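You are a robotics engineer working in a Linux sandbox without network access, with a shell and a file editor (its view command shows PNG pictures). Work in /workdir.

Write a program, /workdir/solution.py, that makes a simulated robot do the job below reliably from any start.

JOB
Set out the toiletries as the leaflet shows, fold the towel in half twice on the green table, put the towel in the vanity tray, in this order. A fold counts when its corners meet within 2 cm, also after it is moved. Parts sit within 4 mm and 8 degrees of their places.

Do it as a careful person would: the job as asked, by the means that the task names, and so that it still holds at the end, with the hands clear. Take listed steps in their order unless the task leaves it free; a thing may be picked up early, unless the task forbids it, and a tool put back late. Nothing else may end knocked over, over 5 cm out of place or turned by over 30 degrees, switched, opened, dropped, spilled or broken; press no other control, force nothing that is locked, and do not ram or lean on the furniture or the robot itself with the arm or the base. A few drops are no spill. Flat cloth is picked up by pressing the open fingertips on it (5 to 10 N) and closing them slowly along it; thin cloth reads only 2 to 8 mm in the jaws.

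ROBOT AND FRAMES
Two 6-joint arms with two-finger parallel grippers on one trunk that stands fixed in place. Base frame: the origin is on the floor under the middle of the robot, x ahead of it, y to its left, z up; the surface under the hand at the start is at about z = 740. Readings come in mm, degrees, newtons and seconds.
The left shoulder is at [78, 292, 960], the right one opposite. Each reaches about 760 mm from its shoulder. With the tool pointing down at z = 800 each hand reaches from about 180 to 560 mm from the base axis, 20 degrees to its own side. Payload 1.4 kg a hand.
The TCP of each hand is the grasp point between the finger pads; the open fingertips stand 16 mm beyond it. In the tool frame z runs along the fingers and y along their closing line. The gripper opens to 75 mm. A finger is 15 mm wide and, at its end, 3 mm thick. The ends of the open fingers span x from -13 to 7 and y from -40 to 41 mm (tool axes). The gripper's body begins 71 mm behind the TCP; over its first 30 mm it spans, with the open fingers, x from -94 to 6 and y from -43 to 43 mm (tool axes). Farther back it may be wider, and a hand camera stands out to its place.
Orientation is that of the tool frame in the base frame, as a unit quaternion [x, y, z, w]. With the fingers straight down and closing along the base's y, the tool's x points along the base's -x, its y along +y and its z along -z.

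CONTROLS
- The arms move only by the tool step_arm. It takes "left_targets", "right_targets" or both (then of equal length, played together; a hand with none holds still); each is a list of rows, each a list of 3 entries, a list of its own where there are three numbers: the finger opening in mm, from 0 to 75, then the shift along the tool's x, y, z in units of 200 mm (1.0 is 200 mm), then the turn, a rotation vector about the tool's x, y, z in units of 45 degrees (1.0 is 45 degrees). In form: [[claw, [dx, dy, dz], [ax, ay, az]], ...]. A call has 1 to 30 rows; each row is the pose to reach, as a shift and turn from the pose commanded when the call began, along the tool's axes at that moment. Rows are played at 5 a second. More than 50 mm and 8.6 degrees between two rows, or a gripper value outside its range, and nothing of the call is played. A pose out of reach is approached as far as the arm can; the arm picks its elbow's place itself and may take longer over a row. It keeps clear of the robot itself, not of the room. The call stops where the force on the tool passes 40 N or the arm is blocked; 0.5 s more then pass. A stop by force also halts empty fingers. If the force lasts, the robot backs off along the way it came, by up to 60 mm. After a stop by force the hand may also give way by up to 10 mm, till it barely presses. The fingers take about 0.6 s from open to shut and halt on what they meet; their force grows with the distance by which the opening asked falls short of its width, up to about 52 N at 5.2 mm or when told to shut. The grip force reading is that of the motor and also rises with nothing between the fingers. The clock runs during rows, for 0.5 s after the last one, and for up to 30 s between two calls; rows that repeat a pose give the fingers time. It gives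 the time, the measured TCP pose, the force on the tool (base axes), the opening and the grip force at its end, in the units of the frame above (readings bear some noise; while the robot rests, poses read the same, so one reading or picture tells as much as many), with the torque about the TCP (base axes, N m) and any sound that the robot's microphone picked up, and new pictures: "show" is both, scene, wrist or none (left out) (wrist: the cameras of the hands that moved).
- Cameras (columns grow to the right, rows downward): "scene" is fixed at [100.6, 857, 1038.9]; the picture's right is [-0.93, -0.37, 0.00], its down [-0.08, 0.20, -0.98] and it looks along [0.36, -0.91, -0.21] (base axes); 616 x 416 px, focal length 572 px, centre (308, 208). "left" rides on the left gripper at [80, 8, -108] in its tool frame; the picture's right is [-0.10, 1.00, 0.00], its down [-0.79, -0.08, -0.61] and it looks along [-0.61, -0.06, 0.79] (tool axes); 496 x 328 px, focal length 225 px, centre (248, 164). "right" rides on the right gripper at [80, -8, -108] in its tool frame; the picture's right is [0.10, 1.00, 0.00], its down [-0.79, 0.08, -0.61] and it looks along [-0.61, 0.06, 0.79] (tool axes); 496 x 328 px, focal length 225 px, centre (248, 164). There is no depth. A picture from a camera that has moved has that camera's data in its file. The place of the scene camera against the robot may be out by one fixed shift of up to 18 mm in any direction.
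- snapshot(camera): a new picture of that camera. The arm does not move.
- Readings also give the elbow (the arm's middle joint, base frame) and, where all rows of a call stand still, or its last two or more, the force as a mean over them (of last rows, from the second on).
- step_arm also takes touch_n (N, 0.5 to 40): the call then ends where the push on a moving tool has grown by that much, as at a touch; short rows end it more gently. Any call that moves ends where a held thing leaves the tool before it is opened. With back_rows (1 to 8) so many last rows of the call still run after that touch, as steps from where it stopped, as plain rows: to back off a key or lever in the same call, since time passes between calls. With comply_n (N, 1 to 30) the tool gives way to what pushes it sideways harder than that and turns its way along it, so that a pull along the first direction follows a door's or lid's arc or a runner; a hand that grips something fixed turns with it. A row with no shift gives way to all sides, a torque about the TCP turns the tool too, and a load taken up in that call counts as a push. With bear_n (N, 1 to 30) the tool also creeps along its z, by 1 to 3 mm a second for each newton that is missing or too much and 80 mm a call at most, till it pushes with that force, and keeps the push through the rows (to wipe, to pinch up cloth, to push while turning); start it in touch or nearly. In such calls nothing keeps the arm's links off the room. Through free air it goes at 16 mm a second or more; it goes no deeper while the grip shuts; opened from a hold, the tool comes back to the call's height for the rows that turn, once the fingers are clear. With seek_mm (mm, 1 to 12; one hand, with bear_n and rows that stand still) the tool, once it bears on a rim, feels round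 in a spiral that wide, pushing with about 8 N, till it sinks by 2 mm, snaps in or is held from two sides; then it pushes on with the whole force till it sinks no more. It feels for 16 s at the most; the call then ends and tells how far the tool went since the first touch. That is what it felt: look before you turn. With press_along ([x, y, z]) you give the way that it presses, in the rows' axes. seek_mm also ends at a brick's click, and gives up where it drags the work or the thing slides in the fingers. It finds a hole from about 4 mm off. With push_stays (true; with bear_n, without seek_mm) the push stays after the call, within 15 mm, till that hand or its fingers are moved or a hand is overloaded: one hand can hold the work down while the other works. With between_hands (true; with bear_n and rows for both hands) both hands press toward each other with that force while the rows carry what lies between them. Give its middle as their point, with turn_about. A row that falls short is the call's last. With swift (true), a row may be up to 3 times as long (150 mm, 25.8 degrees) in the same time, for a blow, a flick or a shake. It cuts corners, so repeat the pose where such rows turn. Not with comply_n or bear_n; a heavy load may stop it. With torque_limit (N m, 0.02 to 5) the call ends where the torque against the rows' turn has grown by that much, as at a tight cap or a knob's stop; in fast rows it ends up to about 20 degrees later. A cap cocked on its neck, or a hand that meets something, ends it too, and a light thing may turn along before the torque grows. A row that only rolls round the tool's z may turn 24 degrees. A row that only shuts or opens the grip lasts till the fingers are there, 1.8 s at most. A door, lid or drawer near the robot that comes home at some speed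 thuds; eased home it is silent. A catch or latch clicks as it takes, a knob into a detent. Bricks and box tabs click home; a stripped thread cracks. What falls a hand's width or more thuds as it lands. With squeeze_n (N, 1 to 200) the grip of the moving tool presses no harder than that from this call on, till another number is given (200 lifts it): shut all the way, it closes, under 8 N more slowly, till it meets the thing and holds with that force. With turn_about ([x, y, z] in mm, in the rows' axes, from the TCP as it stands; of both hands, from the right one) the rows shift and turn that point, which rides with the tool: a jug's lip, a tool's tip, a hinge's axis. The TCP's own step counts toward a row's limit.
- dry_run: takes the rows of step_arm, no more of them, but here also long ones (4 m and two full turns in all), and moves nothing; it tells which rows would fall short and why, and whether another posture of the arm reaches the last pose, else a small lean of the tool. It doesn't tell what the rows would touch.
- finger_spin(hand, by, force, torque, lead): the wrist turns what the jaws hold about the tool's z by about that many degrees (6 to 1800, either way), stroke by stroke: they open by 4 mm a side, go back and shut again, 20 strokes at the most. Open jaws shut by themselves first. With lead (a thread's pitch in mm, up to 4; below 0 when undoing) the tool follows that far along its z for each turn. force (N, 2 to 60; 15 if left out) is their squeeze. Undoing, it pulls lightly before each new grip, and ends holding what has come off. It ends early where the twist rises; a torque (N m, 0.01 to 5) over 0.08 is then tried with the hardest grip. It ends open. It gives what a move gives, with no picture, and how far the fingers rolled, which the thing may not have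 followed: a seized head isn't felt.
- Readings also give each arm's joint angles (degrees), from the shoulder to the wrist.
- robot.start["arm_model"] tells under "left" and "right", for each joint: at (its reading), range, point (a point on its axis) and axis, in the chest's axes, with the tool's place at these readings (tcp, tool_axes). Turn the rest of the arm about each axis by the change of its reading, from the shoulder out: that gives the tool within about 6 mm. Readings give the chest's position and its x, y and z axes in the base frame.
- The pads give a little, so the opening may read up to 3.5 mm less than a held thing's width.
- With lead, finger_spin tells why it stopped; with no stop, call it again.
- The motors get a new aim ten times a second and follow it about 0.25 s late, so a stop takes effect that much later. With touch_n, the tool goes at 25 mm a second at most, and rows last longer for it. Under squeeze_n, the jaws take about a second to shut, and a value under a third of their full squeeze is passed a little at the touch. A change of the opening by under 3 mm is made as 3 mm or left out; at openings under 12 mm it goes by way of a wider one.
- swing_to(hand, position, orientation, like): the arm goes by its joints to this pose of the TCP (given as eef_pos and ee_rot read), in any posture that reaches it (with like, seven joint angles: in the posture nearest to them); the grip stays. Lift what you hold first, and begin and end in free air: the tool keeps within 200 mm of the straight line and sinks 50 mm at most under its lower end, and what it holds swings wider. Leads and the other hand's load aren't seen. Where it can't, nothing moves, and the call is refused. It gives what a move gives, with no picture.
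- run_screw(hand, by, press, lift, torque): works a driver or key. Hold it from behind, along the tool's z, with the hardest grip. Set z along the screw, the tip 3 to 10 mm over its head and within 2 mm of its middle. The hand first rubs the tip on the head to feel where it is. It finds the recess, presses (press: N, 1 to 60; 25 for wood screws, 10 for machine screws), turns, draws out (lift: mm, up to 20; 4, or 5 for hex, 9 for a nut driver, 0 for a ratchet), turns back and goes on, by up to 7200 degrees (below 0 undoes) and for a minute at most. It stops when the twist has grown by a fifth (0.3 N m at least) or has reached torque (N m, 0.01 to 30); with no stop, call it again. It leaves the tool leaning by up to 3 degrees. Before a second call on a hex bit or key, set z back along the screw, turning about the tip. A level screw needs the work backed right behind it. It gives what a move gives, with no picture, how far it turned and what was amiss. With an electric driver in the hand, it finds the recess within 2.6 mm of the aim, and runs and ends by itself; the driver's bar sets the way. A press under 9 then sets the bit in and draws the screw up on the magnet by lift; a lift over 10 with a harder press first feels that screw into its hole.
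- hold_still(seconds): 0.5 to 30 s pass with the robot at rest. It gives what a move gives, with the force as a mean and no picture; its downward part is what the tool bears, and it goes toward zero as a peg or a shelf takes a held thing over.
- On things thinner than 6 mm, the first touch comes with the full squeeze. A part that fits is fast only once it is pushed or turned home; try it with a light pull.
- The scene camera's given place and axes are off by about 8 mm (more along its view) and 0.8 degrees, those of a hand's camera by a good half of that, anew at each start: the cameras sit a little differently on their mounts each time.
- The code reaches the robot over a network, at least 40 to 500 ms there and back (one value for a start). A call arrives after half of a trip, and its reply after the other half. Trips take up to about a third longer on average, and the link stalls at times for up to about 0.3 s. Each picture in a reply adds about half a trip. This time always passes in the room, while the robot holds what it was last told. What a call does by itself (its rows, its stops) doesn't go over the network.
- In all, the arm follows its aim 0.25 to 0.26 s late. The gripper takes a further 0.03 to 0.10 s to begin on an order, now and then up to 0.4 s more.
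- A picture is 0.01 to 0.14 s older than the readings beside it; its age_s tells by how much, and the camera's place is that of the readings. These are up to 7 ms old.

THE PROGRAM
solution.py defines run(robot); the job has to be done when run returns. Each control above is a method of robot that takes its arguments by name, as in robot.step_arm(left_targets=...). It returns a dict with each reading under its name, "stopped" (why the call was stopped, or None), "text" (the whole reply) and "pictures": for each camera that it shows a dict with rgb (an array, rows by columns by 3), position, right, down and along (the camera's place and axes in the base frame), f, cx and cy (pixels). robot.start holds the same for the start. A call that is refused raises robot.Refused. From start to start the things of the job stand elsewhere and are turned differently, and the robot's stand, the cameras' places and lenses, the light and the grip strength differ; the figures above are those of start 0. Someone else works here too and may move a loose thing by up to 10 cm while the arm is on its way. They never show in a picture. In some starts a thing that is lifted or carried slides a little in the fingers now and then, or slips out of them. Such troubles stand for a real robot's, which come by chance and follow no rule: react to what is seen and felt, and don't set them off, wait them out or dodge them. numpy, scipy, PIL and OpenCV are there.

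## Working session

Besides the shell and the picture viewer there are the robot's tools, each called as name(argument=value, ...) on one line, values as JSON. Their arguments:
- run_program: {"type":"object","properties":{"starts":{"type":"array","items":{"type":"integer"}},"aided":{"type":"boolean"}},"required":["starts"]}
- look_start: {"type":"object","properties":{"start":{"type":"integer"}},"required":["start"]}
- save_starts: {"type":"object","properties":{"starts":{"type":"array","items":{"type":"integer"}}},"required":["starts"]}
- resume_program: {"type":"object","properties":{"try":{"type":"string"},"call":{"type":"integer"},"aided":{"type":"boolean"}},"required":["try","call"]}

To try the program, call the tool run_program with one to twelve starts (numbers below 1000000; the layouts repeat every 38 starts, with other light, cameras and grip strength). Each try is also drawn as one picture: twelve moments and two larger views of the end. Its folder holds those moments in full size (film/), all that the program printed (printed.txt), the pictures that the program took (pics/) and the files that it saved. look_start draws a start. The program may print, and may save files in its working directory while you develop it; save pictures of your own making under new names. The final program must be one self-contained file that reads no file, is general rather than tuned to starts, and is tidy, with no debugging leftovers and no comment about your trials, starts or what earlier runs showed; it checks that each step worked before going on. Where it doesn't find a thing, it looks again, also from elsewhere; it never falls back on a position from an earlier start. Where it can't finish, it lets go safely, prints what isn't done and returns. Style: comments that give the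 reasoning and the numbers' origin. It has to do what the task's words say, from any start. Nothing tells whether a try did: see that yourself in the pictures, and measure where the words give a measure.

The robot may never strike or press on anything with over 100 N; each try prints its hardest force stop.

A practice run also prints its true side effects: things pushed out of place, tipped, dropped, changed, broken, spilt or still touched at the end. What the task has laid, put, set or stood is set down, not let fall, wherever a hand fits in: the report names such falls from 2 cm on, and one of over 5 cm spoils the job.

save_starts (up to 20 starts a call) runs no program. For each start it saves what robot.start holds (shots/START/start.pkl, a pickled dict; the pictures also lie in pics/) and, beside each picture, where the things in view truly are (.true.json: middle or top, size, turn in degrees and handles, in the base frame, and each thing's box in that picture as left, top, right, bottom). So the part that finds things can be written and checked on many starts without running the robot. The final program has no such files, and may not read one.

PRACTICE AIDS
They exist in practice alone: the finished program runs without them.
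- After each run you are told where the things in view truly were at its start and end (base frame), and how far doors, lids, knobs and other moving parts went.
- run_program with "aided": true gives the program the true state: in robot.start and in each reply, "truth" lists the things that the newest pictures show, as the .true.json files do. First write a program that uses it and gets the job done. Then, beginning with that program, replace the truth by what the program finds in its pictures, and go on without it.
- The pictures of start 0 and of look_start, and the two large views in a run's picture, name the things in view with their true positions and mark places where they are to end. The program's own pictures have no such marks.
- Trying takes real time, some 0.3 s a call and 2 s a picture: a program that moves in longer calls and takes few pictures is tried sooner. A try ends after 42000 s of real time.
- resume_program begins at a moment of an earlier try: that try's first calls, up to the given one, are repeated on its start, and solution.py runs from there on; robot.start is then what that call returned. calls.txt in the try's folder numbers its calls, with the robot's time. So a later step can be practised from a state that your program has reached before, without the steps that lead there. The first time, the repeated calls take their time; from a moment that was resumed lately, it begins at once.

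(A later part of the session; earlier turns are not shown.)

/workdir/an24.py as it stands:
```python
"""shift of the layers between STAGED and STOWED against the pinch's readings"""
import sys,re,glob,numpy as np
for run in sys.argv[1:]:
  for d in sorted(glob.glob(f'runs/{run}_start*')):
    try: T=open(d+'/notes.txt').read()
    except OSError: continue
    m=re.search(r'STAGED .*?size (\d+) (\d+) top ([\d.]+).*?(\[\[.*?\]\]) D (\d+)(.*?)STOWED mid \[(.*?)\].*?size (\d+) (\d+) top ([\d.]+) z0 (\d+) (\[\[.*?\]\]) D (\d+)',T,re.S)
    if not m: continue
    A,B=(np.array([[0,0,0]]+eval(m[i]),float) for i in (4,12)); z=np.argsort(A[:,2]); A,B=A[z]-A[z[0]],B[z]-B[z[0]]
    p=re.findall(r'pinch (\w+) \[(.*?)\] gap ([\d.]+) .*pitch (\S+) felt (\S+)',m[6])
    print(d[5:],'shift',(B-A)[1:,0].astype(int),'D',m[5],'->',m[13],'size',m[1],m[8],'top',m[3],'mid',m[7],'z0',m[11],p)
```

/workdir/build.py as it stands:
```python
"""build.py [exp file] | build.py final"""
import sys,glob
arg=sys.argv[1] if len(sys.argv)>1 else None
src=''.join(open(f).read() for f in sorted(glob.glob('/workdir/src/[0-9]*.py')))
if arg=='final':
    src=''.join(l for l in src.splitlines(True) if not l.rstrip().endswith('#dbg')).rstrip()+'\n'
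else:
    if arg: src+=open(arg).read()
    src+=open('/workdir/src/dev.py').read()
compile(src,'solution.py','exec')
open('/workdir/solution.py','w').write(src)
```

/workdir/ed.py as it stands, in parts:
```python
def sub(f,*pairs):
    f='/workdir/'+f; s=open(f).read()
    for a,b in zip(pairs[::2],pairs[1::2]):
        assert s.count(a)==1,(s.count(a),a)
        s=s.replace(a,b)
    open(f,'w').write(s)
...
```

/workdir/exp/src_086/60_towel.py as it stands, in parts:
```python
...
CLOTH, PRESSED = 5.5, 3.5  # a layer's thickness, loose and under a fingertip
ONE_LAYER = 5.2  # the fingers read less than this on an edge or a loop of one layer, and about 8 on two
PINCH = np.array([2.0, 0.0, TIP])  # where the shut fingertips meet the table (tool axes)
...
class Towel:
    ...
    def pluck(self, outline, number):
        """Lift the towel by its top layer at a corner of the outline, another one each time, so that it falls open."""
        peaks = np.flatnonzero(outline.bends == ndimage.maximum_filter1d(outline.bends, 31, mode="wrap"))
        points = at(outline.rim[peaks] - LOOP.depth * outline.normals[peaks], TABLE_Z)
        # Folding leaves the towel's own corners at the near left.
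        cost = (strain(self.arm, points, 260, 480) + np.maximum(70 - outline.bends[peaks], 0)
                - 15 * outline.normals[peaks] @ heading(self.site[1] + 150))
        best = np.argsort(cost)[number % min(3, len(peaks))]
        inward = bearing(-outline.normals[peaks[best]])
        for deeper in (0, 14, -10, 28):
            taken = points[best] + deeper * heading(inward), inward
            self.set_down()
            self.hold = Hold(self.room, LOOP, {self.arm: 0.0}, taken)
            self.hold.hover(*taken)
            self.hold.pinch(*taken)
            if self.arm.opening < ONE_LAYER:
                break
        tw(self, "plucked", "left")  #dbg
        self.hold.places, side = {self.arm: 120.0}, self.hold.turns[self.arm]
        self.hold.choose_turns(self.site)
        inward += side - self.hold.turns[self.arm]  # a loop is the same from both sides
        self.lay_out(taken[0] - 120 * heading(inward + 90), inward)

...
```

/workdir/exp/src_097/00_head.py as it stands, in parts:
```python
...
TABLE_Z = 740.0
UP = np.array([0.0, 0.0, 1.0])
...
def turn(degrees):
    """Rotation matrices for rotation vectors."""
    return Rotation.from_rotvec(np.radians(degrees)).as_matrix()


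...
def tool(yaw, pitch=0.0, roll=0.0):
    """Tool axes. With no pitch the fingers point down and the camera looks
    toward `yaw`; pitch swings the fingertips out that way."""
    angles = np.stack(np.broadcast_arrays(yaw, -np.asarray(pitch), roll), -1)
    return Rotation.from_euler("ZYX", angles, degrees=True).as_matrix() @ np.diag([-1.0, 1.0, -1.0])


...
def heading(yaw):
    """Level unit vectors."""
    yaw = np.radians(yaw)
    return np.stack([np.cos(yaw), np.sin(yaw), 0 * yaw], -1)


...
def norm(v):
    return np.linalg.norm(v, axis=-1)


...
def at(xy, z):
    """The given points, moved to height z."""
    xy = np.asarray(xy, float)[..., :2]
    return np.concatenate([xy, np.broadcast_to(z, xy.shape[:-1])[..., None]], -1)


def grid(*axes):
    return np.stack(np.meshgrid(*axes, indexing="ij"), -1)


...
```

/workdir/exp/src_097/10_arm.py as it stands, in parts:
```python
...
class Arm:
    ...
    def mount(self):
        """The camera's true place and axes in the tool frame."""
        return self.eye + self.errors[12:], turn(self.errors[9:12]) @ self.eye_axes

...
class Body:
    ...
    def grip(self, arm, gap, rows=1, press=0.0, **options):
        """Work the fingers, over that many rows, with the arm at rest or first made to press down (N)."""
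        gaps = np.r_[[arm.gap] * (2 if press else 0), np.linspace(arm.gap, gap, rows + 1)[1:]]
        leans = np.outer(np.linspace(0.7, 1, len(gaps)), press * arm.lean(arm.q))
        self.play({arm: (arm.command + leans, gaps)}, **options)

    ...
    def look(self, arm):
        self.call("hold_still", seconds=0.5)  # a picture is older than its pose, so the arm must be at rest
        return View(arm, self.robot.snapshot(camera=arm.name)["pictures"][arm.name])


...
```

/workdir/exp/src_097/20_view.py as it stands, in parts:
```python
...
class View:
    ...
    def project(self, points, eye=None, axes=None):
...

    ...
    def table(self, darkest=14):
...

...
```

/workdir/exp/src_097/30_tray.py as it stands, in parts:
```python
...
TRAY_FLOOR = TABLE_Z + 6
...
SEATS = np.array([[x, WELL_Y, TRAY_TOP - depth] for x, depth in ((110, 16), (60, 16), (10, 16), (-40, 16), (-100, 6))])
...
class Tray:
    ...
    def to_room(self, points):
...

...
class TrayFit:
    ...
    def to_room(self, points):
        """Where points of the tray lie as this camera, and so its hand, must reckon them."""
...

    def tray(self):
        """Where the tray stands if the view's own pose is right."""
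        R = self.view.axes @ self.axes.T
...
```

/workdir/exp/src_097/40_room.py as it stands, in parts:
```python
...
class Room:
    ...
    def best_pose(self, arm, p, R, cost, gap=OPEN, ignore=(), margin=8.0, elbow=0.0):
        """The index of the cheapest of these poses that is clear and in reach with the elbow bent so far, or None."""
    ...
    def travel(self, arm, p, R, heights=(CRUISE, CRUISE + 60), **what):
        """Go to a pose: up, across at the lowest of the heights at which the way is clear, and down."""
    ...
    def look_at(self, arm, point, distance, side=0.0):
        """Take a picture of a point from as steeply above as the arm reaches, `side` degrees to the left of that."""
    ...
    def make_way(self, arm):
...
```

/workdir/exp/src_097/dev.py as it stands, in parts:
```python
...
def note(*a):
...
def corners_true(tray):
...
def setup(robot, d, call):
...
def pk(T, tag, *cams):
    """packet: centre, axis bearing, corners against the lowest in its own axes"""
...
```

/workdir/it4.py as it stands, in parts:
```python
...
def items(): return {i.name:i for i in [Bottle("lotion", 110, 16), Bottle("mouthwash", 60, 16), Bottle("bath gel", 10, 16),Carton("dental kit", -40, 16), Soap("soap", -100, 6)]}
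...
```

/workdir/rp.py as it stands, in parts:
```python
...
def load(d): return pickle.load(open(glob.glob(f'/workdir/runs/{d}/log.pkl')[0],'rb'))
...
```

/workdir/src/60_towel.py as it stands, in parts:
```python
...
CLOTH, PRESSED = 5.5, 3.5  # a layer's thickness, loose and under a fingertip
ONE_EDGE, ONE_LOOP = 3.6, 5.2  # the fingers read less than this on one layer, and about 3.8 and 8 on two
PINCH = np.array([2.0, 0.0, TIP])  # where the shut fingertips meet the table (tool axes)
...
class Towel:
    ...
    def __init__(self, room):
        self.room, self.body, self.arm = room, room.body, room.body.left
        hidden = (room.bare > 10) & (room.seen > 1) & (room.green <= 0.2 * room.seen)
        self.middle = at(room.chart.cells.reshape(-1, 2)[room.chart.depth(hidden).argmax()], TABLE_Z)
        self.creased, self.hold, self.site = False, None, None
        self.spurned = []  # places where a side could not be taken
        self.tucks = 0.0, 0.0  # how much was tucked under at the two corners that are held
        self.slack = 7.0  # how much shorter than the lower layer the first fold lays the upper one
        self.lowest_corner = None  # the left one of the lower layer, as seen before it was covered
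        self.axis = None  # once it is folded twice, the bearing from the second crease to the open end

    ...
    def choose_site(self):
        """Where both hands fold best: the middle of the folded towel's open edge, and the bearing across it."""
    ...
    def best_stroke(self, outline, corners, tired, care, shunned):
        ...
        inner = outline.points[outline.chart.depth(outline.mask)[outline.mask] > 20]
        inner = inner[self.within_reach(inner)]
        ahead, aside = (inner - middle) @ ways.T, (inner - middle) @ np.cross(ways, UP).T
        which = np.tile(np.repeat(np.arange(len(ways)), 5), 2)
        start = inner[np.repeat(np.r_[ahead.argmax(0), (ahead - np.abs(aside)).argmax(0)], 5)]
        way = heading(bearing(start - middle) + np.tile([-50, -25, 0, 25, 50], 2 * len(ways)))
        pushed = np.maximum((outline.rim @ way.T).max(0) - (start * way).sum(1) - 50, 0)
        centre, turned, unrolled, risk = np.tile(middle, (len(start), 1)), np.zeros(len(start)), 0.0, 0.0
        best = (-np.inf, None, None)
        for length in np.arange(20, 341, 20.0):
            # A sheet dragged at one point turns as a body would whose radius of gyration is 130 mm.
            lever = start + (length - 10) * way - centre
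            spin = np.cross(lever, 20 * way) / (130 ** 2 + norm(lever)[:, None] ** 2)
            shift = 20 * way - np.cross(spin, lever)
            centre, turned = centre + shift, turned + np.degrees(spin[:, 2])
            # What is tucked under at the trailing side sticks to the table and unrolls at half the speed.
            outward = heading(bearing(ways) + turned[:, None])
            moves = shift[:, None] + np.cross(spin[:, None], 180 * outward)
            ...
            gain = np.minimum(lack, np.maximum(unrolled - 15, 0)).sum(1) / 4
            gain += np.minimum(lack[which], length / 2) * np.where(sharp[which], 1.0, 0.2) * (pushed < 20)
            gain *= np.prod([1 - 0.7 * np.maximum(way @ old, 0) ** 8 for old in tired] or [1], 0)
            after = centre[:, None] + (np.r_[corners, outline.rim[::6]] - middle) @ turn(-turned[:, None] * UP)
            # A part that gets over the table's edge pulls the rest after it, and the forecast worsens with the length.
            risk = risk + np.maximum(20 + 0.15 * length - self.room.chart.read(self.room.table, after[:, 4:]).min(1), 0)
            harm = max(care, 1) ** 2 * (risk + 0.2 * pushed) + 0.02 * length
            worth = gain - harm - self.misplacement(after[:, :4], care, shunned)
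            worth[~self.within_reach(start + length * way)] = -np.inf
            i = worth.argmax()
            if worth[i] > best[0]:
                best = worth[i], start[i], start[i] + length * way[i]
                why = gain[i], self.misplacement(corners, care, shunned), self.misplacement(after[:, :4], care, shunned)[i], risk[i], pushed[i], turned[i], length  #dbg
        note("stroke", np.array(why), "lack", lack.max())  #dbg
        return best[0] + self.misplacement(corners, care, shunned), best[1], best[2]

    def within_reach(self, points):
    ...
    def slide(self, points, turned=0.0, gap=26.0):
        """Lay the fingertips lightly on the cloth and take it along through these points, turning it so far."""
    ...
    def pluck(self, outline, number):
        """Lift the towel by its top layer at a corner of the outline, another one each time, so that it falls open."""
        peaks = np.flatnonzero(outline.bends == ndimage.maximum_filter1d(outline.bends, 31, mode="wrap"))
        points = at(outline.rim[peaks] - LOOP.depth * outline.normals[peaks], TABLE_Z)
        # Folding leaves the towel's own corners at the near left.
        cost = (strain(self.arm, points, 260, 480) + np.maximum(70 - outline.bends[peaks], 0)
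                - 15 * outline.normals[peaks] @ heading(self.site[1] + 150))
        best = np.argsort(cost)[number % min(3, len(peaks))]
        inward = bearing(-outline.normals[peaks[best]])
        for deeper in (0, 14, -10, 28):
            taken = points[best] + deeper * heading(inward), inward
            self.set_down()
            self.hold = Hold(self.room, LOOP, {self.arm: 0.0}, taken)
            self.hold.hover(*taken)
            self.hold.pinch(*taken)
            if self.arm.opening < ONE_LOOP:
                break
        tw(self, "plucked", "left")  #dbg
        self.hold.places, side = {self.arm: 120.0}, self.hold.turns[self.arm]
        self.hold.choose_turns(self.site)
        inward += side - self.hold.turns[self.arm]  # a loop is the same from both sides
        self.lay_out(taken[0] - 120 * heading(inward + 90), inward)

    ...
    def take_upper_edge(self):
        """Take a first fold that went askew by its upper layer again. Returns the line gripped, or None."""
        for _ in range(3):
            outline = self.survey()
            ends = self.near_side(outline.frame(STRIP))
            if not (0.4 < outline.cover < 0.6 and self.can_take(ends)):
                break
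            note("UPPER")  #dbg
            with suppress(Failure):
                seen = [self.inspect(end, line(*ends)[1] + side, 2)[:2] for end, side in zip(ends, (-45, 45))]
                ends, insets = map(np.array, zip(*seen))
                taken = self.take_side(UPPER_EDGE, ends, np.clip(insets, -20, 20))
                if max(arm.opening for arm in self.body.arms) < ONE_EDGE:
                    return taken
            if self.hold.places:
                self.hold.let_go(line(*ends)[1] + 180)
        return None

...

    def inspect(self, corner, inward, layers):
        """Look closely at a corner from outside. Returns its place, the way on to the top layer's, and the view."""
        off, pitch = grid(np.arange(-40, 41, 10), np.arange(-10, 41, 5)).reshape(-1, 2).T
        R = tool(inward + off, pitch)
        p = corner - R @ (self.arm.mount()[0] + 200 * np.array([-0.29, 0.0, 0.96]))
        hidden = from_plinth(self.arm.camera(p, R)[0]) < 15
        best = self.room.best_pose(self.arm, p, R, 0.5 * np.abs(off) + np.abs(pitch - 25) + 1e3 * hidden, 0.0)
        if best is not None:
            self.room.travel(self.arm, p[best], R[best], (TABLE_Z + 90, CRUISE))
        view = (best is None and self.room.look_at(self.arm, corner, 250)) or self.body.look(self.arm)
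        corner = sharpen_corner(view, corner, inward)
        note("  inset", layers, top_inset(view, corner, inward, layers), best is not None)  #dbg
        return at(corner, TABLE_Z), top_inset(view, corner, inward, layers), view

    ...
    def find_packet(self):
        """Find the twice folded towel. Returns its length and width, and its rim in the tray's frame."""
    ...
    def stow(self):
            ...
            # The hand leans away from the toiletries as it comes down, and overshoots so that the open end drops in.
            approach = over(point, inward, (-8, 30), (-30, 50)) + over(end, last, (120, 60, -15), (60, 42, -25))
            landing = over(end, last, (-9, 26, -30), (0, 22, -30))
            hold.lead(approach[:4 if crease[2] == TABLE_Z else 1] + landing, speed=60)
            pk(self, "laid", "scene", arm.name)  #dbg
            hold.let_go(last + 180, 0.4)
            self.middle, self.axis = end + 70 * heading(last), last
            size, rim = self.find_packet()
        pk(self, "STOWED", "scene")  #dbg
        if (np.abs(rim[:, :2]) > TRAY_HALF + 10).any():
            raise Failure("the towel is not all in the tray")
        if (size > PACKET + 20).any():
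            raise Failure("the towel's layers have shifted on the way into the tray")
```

```bash
cd /workdir && python3 - <<'E'
from ed import *
sub('src/60_towel.py',
"ONE_EDGE, ONE_LOOP = 3.6, 5.2  # the fingers read less than this on one layer, and about 3.8 and 8 on two",
"ONE_LAYER = 5.2  # the fingers read less than this on an edge or a loop of one layer, and about 8 on two",
"if self.arm.opening < ONE_LOOP:","if self.arm.opening < ONE_LAYER:",
"< ONE_EDGE:","< ONE_LAYER:",
"self.slack = 7.0 ","self.slack = 4.5 ",
"        best = (-np.inf, None, None)\n","        best, blocked = (-np.inf, None, None), False\n",
"            worth[~self.within_reach(start + length * way)] = -np.inf\n",
"            blocked = blocked | ~self.within_reach(start + length * way)  # the whole way must be clear of the tray\n            worth[blocked] = -np.inf\n")
E
cat exp/e34.py | head -40; python3 an24.py 09 2>/dev/null; for r in 079 080 081 082 083 084 085 096 097; do python3 an24.py $r; done | cut -c1-200
```

```text
def run(robot):
    room = prepare(robot)
085_start1212 shift [-3 -8 -6] D 13 -> 13 size 189 185 top 783.00 mid -36.  30. z0 8 [('left', '3.5  2.31 3.37', '8.30', '0', '-0.30')]
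085_start1213 shift [-2 -3 -5] D 14 -> 16 size 197 193 top 774.00 mid -43.  24. z0 10 [('right', ' 2.79 -3.62  6.87', '7.60', '30', '4.67')]
085_start1214 shift [-2 -4 -3] D 12 -> 11 size 198 192 top 768.00 mid -43.  24. z0 9 [('right', ' 3.45 -5.04  7.49', '8.10', '45', '5.39')]
085_start1215 shift [-3 -2 -2] D 12 -> 12 size 195 191 top 774.00 mid -41.  26. z0 10 [('right', ' 3.97 -2.35  9.07', '8.20', '25', '4.66')]
085_start1216 shift [-3 -4 -3] D 16 -> 15 size 197 192 top 781.00 mid -35.  30. z0 9 [('right', '-2.19  1.25 -0.17', '8.20', '20', '1.82')]
085_start1217 shift [-5 -6 -5] D 13 -> 12 size 198 194 top 770.00 mid -42.  27. z0 9 [('right', ' 1.25 -1.86  5.77', '7.80', '40', '5.98')]
085_start1218 shift [-2 -4 -2] D 11 -> 12 size 193 185 top 780.00 mid -32.  29. z0 12 [('right', '-0.82  6.7   1.18', '8.30', '0', '0.37')]
085_start1219 shift [-3 -4 -4] D 16 -> 16 size 198 194 top 779.00 mid -40.  26. z0 9 [('right', ' 4.68 -1.11  7.8 ', '8.20', '30', '4.17')]
085_start1220 shift [-1 -1 -1] D 13 -> 13 size 197 192 top 774.00 mid -41.  27. z0 9 [('right', ' 1.4  -2.26  4.19', '8.80', '20', '1.84')]
085_start1221 shift [-5 -3 -6] D 12 -> 14 size 196 189 top 776.00 mid -36.  25. z0 9 [('right', '2.53 1.42 5.58', '8.10', '30', '3.49')]
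085_start1222 shift [ 0 -1 -1] D 13 -> 14 size 195 190 top 780.00 mid -38.  28. z0 9 [('right', ' 0.47 -2.76  4.5 ', '8.70', '30', '4.57')]
085_start1235 shift [-2  1 -1] D 12 -> 13 size 194 191 top 775.00 mid -34.  33. z0 9 [('left', '-0.64  0.66 -1.34', '8.40', '0', '-0.30')]
096_start1212 shift [-2 -4 -1] D 17 -> 14 size 198 195 top 776.00 mid -35.  34. z0 17 [('left', '3.17 5.25 0.55', '8.60', '0', '-0.39')]
096_start1235 shift [1 0 2] D 14 -> 12 size 198 189 top 784.00 mid -35.  22. z0 9 [('left', '-0.35 -0.46  2.79', '8.60', '0', '0.34')]
096_start1240 shift [ -3  -8 -12] D 14 -> 12 size 197 192 top 771.00 mid -42.  29. z0 8 [('right', ' 2.07 -3.03  4.96', '7.80', '30', '4.94')]
096_start1241 shift [-4 -4 -4] D 13 -> 14 size 194 191 top 773.00 mid -34.  32. z0 12 [('right', '-1.22  3.09  2.1 ', '8.40', '5', '1.98')]
096_start1242 shift [-2 -4  0] D 15 -> 12 size 198 191 top 777.00 mid -39.  29. z0 9 [('right', '-1.24  2.1   0.75', '8.70', '0', '-0.07')]
096_start1243 shift [ 1 -2 -1] D 14 -> 13 size 197 192 top 770.00 mid -37.  28. z0 9 [('right', ' 2.87 -3.21  3.78', '7.90', '25', '2.12')]
096_start1244 shift [ 0 -2 -1] D 10 -> 10 size 193 190 top 776.00 mid -40.  29. z0 9 [('right', '-3.65  3.68  0.43', '8.60', '5', '0.42')]
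096_start1245 shift [-7 -5 -6] D 12 -> 13 size 196 188 top 773.00 mid -37.  26. z0 12 [('right', '2.86 2.73 0.33', '8.80', '35', '2.83')]
096_start1246 shift [ 0 -5 -4] D 12 -> 10 size 196 193 top 785.00 mid -38.  32. z0 11 [('right', '-2.25  4.17  0.25', '8.60', '5', '1.35')]
096_start1247 shift [-3 -4 -2] D 16 -> 15 size 199 194 top 782.00 mid -41.  28. z0 9 [('right', ' 1.93 -3.63  7.57', '8.40', '25', '4.46')]
096_start1250 shift [ 5 -3 -4] D 20 -> 17 size 194 190 top 773.00 mid -32.  29. z0 9 [('left', '1.56 3.78 1.05', '8.50', '0', '-0.24')]
096_start1273 shift [-3 -4 -1] D 14 -> 11 size 195 188 top 779.00 mid -34.  28. z0 9 [('left', '1.02 1.25 1.87', '8.30', '0', '-0.41')]
097_start1242 shift [-4 -5 -3] D 12 -> 9 size 198 191 top 770.00 mid -31.  34. z0 16 [('right', '-2.28  2.52 -1.63', '8.40', '0', '0.20')]
097_start1243 shift [ 0 -4  0] D 17 -> 13 size 196 191 top 784.00 mid -34.  36. z0 24 [('right', '-2.25  4.18 -3.11', '8.20', '5', '0.02')]
097_start1246 shift [-1 -5 -4] D 9 -> 8 size 190 188 top 781.00 mid -38.  34. z0 9 [('right', '-0.69  0.63  0.49', '8.90', '5', '1.38')]
097_start1248 shift [-1 -3 -3] D 15 -> 15 size 197 191 top 772.00 mid -40.  26. z0 8 [('right', ' 2.64 -3.36  4.3 ', '8.10', '25', '3.19')]
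097_start1249 shift [ 0 -2  0] D 15 -> 13 size 197 188 top 780.00 mid -35.  27. z0 9 [('right', '-0.51  1.31  5.24', '8.10', '5', '1.39')]
097_start1251 shift [ 0  0 -3] D 29 -> 15 size 179 189 top 773.00 mid -33.  29. z0 25 [('right', '0.97 5.37 2.94', '8.10', '0', '0.97')]
097_start1252 shift [ -3  -2 -13] D 14 -> 25 size 195 192 top 779.00 mid -39.  29. z0 9 [('right', '-0.92  0.54  1.76', '9.00', '45', '5.61')]
097_start1253 shift [-3 -3 -4] D 11 -> 12 size 193 192 top 780.00 mid -43.  28. z0 8 [('right', ' 4.76 -2.1   7.06', '7.80', '30', '3.79')]
097_start1254 shift [-1 -3 -2] D 14 -> 11 size 193 191 top 781.00 mid -45.  26. z0 9 [('right', ' 2.19 -3.03  3.28', '7.80', '25', '2.47')]
097_start1255 shift [-5 -7 -7] D 19 -> 15 size 196 191 top 776.00 mid -48.  24. z0 8 [('right', ' 1.65 -3.68  6.51', '8.40', '40', '6.60')]
097_start1256 shift [-4 -6 -5] D 16 -> 16 size 196 190 top 774.00 mid -30.  32. z0 22 [('right', '-1.85  3.41 -2.52', '8.60', '0', '-0.34')]
097_start1288 shift [-2 -6 -3] D 17 -> 14 size 195 192 top 774.00 mid -37.  34. z0 32 [('left', ' 1.17 -3.44 -0.27', '7.70', '0', '-0.42')]
```

```bash
cd /workdir && cat > exp/e35.py <<'E'
def peek(T, arm, corner, inward, want=25, dist=200):
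    off, pitch = grid(np.arange(-40, 41, 10), np.arange(-10, 41, 5)).reshape(-1, 2).T
    R = tool(inward + off, pitch)
    p = corner - R @ (arm.mount()[0] + dist * np.array([-0.29, 0.0, 0.96]))
    best = T.room.best_pose(arm, p, R, 0.5 * np.abs(off) + np.abs(pitch - want), 0.0)
    if best is None:
        return note("no pose")
    T.room.travel(arm, p[best], R[best])
    v = T.body.look(arm)
    note("peek", off[best], pitch[best])
    im = np.clip(v.rgb, 0, 255).astype(np.uint8)[..., ::-1].copy()
    im = cv2.resize(im, None, fx=2, fy=2, interpolation=cv2.INTER_CUBIC)
    for c in corners_true(T.room.tray): cv2.circle(im, tuple(int(x) for x in v.project(c) * 2), 2, (0, 0, 255), -1)
    cv2.imwrite('peek%04d.png' % len(_LOG), im)
    return v

def run(robot):
    T = setup(robot, '097_start1252', 495); room = T.room; tray = room.tray
    T.site = T.choose_site(); T.axis = 90.0; T.middle = tray.to_room([-37, 30, TABLE_Z])
    size, rim = T.find_packet()
    pk(T, "begin", "scene")
    room.make_way(T.arm)
    corner = at(T.middle + turn(T.axis * UP) @ at(size / 2, 0.0), TRAY_FLOOR)
    peek(T, T.arm, corner, T.axis - 135)
    peek(T, T.arm, corner, T.axis - 135, 5)
    peek(T, T.arm, corner, T.axis - 170, 15)
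    for k in range(3):
        a = at(T.middle + turn(T.axis * UP) @ np.array([30, 25, 0]), TRAY_FLOOR + 4 * PRESSED + 3)
        T.slide(np.linspace(a, a + 15 * heading(T.axis), 3))
        pk(T, "stroked", "scene")
        peek(T, T.arm, corner, T.axis - 135)
E
python3 build.py exp/e35.py
```

```text
(no output)
```

resume_program(try="097_start1252", call=495, aided=true)

```text
start 1252: the program ran to its end; ended at 865 s after 15 calls; force stops 0; side effects: none; picture: runs/098_start1252/film.png
truly, at the start (base frame, mm): lotion bottle middle [565.0, 117.0, 779.0], turned -154.0 degrees; mouthwash bottle middle [439.0, 0.0, 779.0], turned -74.0 degrees; bath gel bottle middle [440.0, 117.0, 779.0], turned -169.0 degrees; dental kit middle [474.0, -355.0, 785.0], turned -162.0 degrees; wrapped soap middle [431.0, -202.0, 750.0], turned 60.0 degrees; towel middle [560.0, 333.0, 761.0], its own corners [[561.0, 367.0, 743.0], [618.0, 254.0, 744.0], [551.0, 223.0, 774.0], [471.0, 428.0, 743.0]], 28% lying open; green table top [730.0, 170.0, 740.0], turned -90.0 degrees; vanity tray top [620.0, -91.0, 746.0], turned -90.0 degrees
truly, at the end (base frame, mm): lotion bottle middle [730.0, -229.0, 787.0], turned 177.0 degrees; mouthwash bottle middle [679.0, -227.0, 787.0], turned -106.0 degrees; bath gel bottle middle [631.0, -228.0, 787.0], turned 151.0 degrees; dental kit middle [581.0, -229.0, 793.0], turned -90.0 degrees; wrapped soap middle [520.0, -230.0, 768.0], turned 46.0 degrees; towel middle [581.0, -96.0, 759.0], its own corners [[517.0, 1.0, 749.0], [513.0, -20.0, 774.0], [517.0, 5.0, 763.0], [512.0, 2.0, 754.0]], 26% lying open; green table top [730.0, 170.0, 740.0], turned -90.0 degrees; vanity tray top [620.0, -91.0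, 746.0], turned -90.0 degrees; vanity tray middle [620.0, -125.0, 752.0], turned -90.0 degrees
= self.survey(330, in_tray=True)
  File "solution.py", line 1863, in survey
    self.room.look_at_tray()
    ~~~~~~~~~~~~~~~~~~~~~~^^
  File "solution.py", line 892, in look_at_tray
    guess.filled = tray.filled
                   ^^^^^^^^^^^
AttributeError: 'Tray' object has no attribute 'filled'
```

```bash
cd /workdir && grep -n "filled" src/*.py; cat runs/098_start1252/notes.txt | head; grep -n "tray \[" runs/097_start1252/notes.txt; sed -i 's/tray = room.tray$/tray = room.tray; tray.filled = set(range(5))/' exp/e35.py; sed -n 14,40p src/30_tray.py
```

```text
src/30_tray.py:21:        self.filled = []  # seats that are taken
src/30_tray.py:40:def tray_edges(eye, rough, filled):
src/30_tray.py:44:    whatever lies in the shade of a filled well."""
src/30_tray.py:48:        for seat in filled:
src/30_tray.py:92:            points, sides, outer = tray_edges(camera(x)[0], reach > 10, tray.filled)
src/40_room.py:94:            guess.filled = tray.filled
src/55_setout.py:32:        self.room.tray.filled = [item.seat for item in found if self.off_seat(item) < 20]
[495] site [418.4 272.4 740. ] 0 [-205.  400.  740.] 91.31 91.31
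[510] Traceback (most recent call last):
  File "solution.py", line 2427, in run
    try: _run(_Logged(robot))
         ~~~~^^^^^^^^^^^^^^^^
  File "solution.py", line 2383, in run
    size, rim = T.find_packet()
                ~~~~~~~~~~~~~^^
  File "solution.py", line 2276, in find_packet
    outline = self.survey(330, in_tray=True)
121:[219] tray [np.int64(55), np.int64(55), np.int64(95), np.int64(96)] [1.16 2.03 1.   0.9 ]
236:[445] tray [np.int64(51), np.int64(54), np.int64(93), np.int64(95)] [2.46 4.95 1.15 1.01]
250:[501] tray [np.int64(46), np.int64(46), np.int64(92), np.int64(93)] [2.05 4.07 1.07 0.98]


class Tray:
    """Where the tray stands."""

    def __init__(self, x, y, yaw):
        self.origin, self.yaw, self.axes = np.array([x, y, 0.0]), yaw, turn(yaw * UP)
        self.filled = []  # seats that are taken

    def to_room(self, points):
        return np.asarray(points) @ self.axes.T + self.origin

    def to_own(self, points):
        return (points - self.origin) @ self.axes

    def ground(self, point):
        """The height on which a thing stands here."""
        own = self.to_own(point)[:2]
        for seat in SEATS:
            if norm(own - seat[:2]) < 8:
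                return seat[2]
        if (np.abs(own - BAY_MIDDLE) < BAY_HALF).all():
            return TRAY_FLOOR
        return TRAY_TOP if (np.abs(own) < TRAY_HALF).all() else TABLE_Z


def tray_edges(eye, rough, filled):
```

```bash
cd /workdir && sed -i 's/tray.filled = set(range(5))/tray.filled = list(SEATS)/' exp/e35.py && python3 build.py exp/e35.py
```

```text
(no output)
```

resume_program(try="097_start1252", call=495, aided=true)

```text
start 1252: the program ran to its end; ended at 928 s after 57 calls; force stops 0; side effects: none; picture: runs/099_start1252/film.png
truly, at the start (base frame, mm): lotion bottle middle [565.0, 117.0, 779.0], turned -154.0 degrees; mouthwash bottle middle [439.0, 0.0, 779.0], turned -74.0 degrees; bath gel bottle middle [440.0, 117.0, 779.0], turned -169.0 degrees; dental kit middle [474.0, -355.0, 785.0], turned -162.0 degrees; wrapped soap middle [431.0, -202.0, 750.0], turned 60.0 degrees; towel middle [560.0, 333.0, 761.0], its own corners [[561.0, 367.0, 743.0], [618.0, 254.0, 744.0], [551.0, 223.0, 774.0], [471.0, 428.0, 743.0]], 28% lying open; green table top [730.0, 170.0, 740.0], turned -90.0 degrees; vanity tray top [620.0, -91.0, 746.0], turned -90.0 degrees
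truly, at the end (base frame, mm): lotion bottle middle [730.0, -229.0, 787.0], turned 177.0 degrees; mouthwash bottle middle [679.0, -227.0, 787.0], turned -106.0 degrees; bath gel bottle middle [631.0, -228.0, 787.0], turned 151.0 degrees; dental kit middle [581.0, -229.0, 793.0], turned -90.0 degrees; wrapped soap middle [520.0, -230.0, 768.0], turned 46.0 degrees; towel middle [581.0, -94.0, 759.0], its own corners [[517.0, 1.0, 749.0], [515.0, -13.0, 775.0], [517.0, 5.0, 762.0], [512.0, 2.0, 754.0]], 26% lying open; green table top [730.0, 170.0, 740.0], turned -90.0 degrees; vanity tray top [620.0, -91.0, 746.0], turned -90.0 degrees; vanity tray middle [620.0, -125.0, 752.0], turned -90.0 degrees; leaflet middle [952.0, 59.0, 873.0], turned -91.0 degrees
```

```bash
cd /workdir && cat runs/099_start1252/notes.txt | cut -c1-200; python3 - <<'E'
import cv2,glob,numpy as np
f=sorted(glob.glob('runs/099_start1252/peek*.png')); I=[cv2.imread(x)[:480,200:840] for x in f]
cv2.imwrite('v/peek1252.png',np.vstack([np.hstack(I[:3]),np.hstack(I[3:6])]))
E
```

```text
[495] site [418.4 272.4 740. ] 0 [-205.  400.  740.] 91.31 91.31
[510] tray [np.int64(46), np.int64(46), np.int64(89), np.int64(92)] [2.3  3.82 1.06 1.74]
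[510] shot 3 cover 0.25 [[520.  -2. 749.] [516. -23. 774.] [520.   2. 763.] [515.  -1. 754.]] 0.26
[510] packet [-38.5  30.  740. ] 90.00 [199.8 145.2]
[511] begin mid [-39.  29.] axis 91 -179 size 192 134 top 788.00 z0 9 [[-21,5,25],[4,0,14],[1,5,5]] D 25
[515] peek 0 25
[518] peek 0 15
[522] peek 0 15
[526]   slid [ 0.05 -7.59  1.79] [-0.4 -0.1  1.4]
[528] stroked mid [-39.  29.] axis 91 -179 size 191 134 top 787.00 z0 9 [[-21,4,25],[4,0,13],[1,5,5]] D 25
[532] peek 0 25
[536]   slid [ 0.07 -6.09  2.6 ] [ 1.3 -3.4  1.6]
[538] stroked mid [-39.  30.] axis 91 -179 size 191 134 top 787.00 z0 9 [[-20,4,25],[4,0,13],[1,5,5]] D 24
[542] peek 0 25
[546]   slid [ 1.63 -6.46  1.29] [-8.8  5.1  2. ]
[548] stroked mid [-39.  31.] axis 91 -179 size 191 134 top 786.00 z0 9 [[-14,2,26],[4,0,13],[1,5,5]] D 18
[552] peek 0 25
[552] real 114.71 cpu 2.15
```

View /workdir/v/peek1252.png

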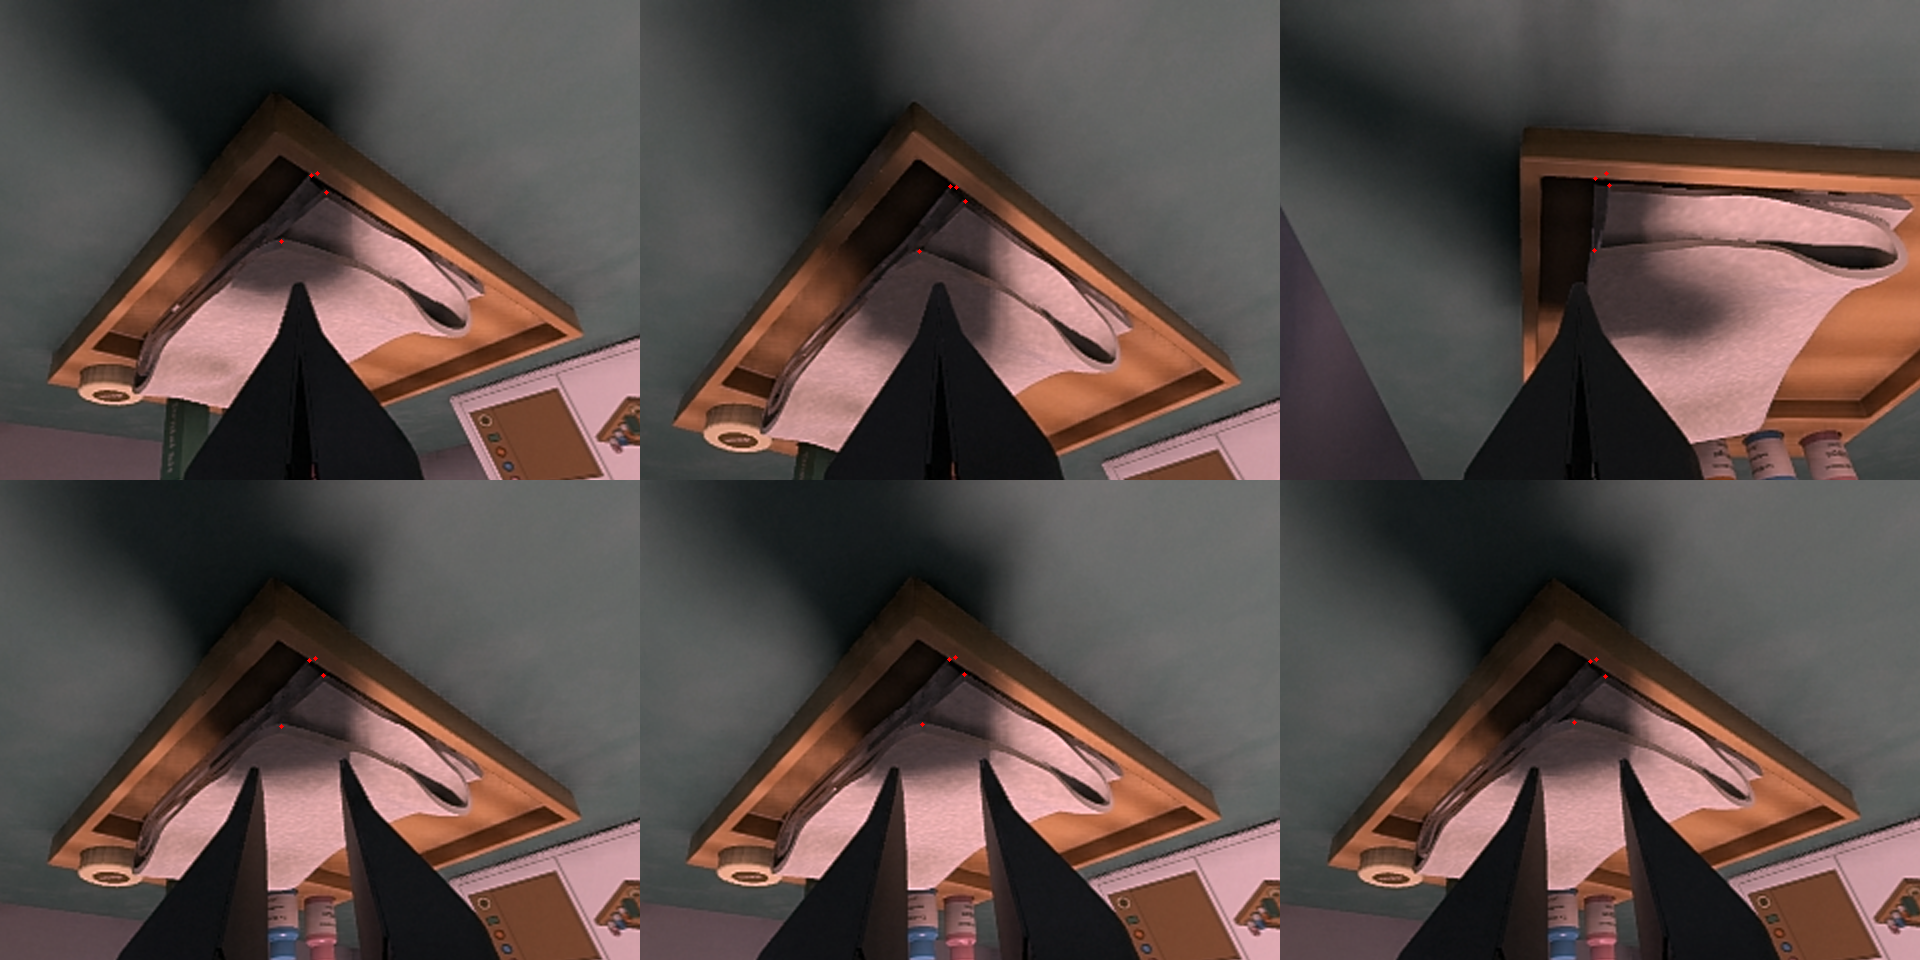

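```bash
cd /workdir && python3 - <<'E'
import json,glob,numpy as np
S={}
for f in glob.glob('shots/*/pics/*.true.json'):
    s=int(f.split('/')[1]); J=json.load(open(f))
    L=J if isinstance(J,list) else J.get('things') or J.get('truth')
    for t in L:
        if t['name']=='vanity tray' and 'top' in t: S[s%38]=(t['top'],t['yaw'])
R=[]
for s,(p,y) in sorted(S.items()):
    a=np.radians(y+90); M=np.array([[np.cos(a),-np.sin(a)],[np.sin(a),np.cos(a)]])
    q=np.array(p[:2])+M@[-75,80-34]
    R.append((s,int(y),q.round().tolist(),round(np.linalg.norm(q-[78,292])),round(np.linalg.norm(q-[78,-292]))))
for r in R: print(*r,end=' | ')
E
cat > exp/e35.py <<'E'
def run(robot):
    T = setup(robot, '097_start1252', 495); room = T.room; tray = room.tray; tray.filled = list(SEATS)
    T.axis = 90.0; T.middle = tray.to_room([-38, 30, TABLE_Z])
    pk(T, "begin", "scene")
    room.make_way(T.arm)
    for k in range(3):
        a = at(T.middle + turn(T.axis * UP) @ np.array([45, 35, 0]), TRAY_FLOOR + 4 * PRESSED)
        T.slide(np.linspace(a, a + 20 * heading(T.axis), 3))
        pk(T, "stroked", "scene")
E
python3 build.py exp/e35.py
```

```text
0 -90 [445.0, -45.0] 498 442 | 1 -90 [545.0, -45.0] 576 528 | 2 -90 [345.0, -95.0] 470 332 | 3 -90 [495.0, -95.0] 569 461 | 4 -90 [495.0, -145.0] 604 442 | 5 -90 [495.0, -95.0] 569 461 | 6 -90 [495.0, -95.0] 569 461 | 7 -90 [495.0, -95.0] 569 461 | 8 -90 [395.0, 5.0] 428 434 | 9 -90 [345.0, -145.0] 512 305 | 10 -90 [495.0, -145.0] 604 442 | 11 -90 [445.0, -145.0] 571 395 | 12 -90 [395.0, -195.0] 581 332 | 13 -90 [395.0, -45.0] 463 402 | 14 -90 [445.0, -145.0] 571 395 | 15 -90 [495.0, -95.0] 569 461 | 16 -90 [395.0, -95.0] 500 373 | 17 -90 [345.0, 5.0] 392 399 | 18 -90 [445.0, -145.0] 571 395 | 19 -45 [487.0, 212.0] 417 650 | 20 -90 [445.0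, -195.0] 610 380 | 21 -90 [495.0, -95.0] 569 461 | 22 -90 [495.0, -95.0] 569 461 | 23 -90 [395.0, -95.0] 500 373 | 24 -90 [395.0, 5.0] 428 434 | 25 -90 [445.0, -195.0] 610 380 | 26 -90 [395.0, -195.0] 581 332 | 27 -90 [445.0, -45.0] 498 442 | 28 -90 [395.0, -95.0] 500 373 | 29 -90 [495.0, -95.0] 569 461 | 30 -90 [445.0, -195.0] 610 380 | 31 -90 [495.0, -95.0] 569 461 | 32 -90 [495.0, -95.0] 569 461 | 33 -90 [395.0, -95.0] 500 373 | 34 -45 [452.0, 247.0] 377 657 | 35 -90 [445.0, -45.0] 498 442 | 36 -90 [545.0, -45.0] 576 528 | 37 -90 [445.0, -45.0] 498 442 | 
```

resume_program(try="097_start1252", call=495, aided=true)

```text
start 1252: the program ran to its end; ended at 870 s after 17 calls; force stops 0; side effects: none; picture: runs/100_start1252/film.png
truly, at the start (base frame, mm): lotion bottle middle [565.0, 117.0, 779.0], turned -154.0 degrees; mouthwash bottle middle [439.0, 0.0, 779.0], turned -74.0 degrees; bath gel bottle middle [440.0, 117.0, 779.0], turned -169.0 degrees; dental kit middle [474.0, -355.0, 785.0], turned -162.0 degrees; wrapped soap middle [431.0, -202.0, 750.0], turned 60.0 degrees; towel middle [560.0, 333.0, 761.0], its own corners [[561.0, 367.0, 743.0], [618.0, 254.0, 744.0], [551.0, 223.0, 774.0], [471.0, 428.0, 743.0]], 28% lying open; green table top [730.0, 170.0, 740.0], turned -90.0 degrees; vanity tray top [620.0, -91.0, 746.0], turned -90.0 degrees
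truly, at the end (base frame, mm): lotion bottle middle [730.0, -229.0, 787.0], turned 177.0 degrees; mouthwash bottle middle [679.0, -227.0, 787.0], turned -106.0 degrees; bath gel bottle middle [631.0, -228.0, 787.0], turned 151.0 degrees; dental kit middle [581.0, -229.0, 793.0], turned -90.0 degrees; wrapped soap middle [520.0, -230.0, 768.0], turned 46.0 degrees; towel middle [581.0, -94.0, 759.0], its own corners [[518.0, 1.0, 749.0], [515.0, -11.0, 774.0], [517.0, 6.0, 763.0], [513.0, 3.0, 754.0]], 26% lying open; green table top [730.0, 170.0, 740.0], turned -90.0 degrees; vanity tray top [620.0, -91.0, 746.0], turned -90.0 degrees; vanity tray middle [620.0, -125.0, 752.0], turned -90.0 degrees; leaflet middle [952.0, 59.0, 873.0], turned -91.0 degrees
```

```bash
cd /workdir && cat runs/100_start1252/notes.txt | cut -c1-200
```

```text
[496] begin mid [-39.  29.] axis 91 -179 size 192 134 top 788.00 z0 9 [[-21,5,25],[4,0,14],[1,5,5]] D 25
[500]   slid [  2.46 -10.65   3.71] [-7.   4.2  1.5]
[502] stroked mid [-39.  30.] axis 91 -179 size 191 134 top 786.00 z0 9 [[-14,4,25],[5,0,14],[2,5,5]] D 19
[505]   slid [  0.81 -10.08   4.48] [ 2.9 -3.1  2. ]
[507] stroked mid [-39.  31.] axis 91 -179 size 191 134 top 786.00 z0 9 [[-13,4,25],[5,0,14],[2,5,5]] D 18
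[510]   slid [ -3.07 -10.69   3.39] [-6.7  2.1  2.1]
[512] stroked mid [-39.  31.] axis 91 -179 size 191 134 top 786.00 z0 9 [[-12,3,25],[5,1,14],[2,5,5]] D 17
[512] real 77.37 cpu 0.40
```

```bash
cd /workdir && python3 - <<'E'
from ed import *
sub('src/60_towel.py',
'''    def inspect(self, corner, inward, layers):
        """Look closely at a corner from outside. Returns its place, the way on to the top layer's, and the view."""
''','''    def close_view(self, corner, inward):
        """A close picture of a corner from outside."""
''',
'''        view = (best is None and self.room.look_at(self.arm, corner, 250)) or self.body.look(self.arm)
''','''        return (best is None and self.room.look_at(self.arm, corner, 250)) or self.body.look(self.arm)

    def inspect(self, corner, inward, layers):
        """Look at a corner on the table. Returns its place, the way on to the top layer's, and the view."""
        view = self.close_view(corner, inward)
''',
'''        pk(self, "STOWED", "scene")  #dbg
''','''        pk(self, "STOWED", "scene")  #dbg
        trial_smooth(self, size)  #dbg
''')
E
cat >> src/dev.py <<'E'
def save_view(T, v, tag, corner):
    d = {k: getattr(v, k) for k in ('rgb', 'light', 'red', 'blue', 'free', 'eye', 'axes', 'f', 'middle')}
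    _pickle.dump((d, corners_true(T.room.tray), corner, T.axis, T.room.tray.origin, T.room.tray.yaw), open('view%04d_%s.pkl' % (len(_LOG), tag), 'wb'))
def trial_smooth(T, size):
    T.room.make_way(T.arm)
    corner = at(T.middle + turn(T.axis * UP) @ at(size / 2, 0.0), TRAY_FLOOR)
    for k in range(3):
        if T.arm.gap: T.body.grip(T.arm, 0)
        save_view(T, T.close_view(corner, T.axis - 135), 'diag', corner)
        save_view(T, T.close_view(corner + 20 * heading(T.axis - 90), T.axis - 180), 'axis', corner)
        if k < 2:
            a = at(corner + turn(T.axis * UP) @ np.array([-55, -35, 0]), TRAY_FLOOR + 4 * PRESSED)
            T.slide(np.linspace(a, a + 20 * heading(T.axis), 3))
            pk(T, "SMOOTHED", "scene")
E
python3 build.py
```

```text
(no output)
```

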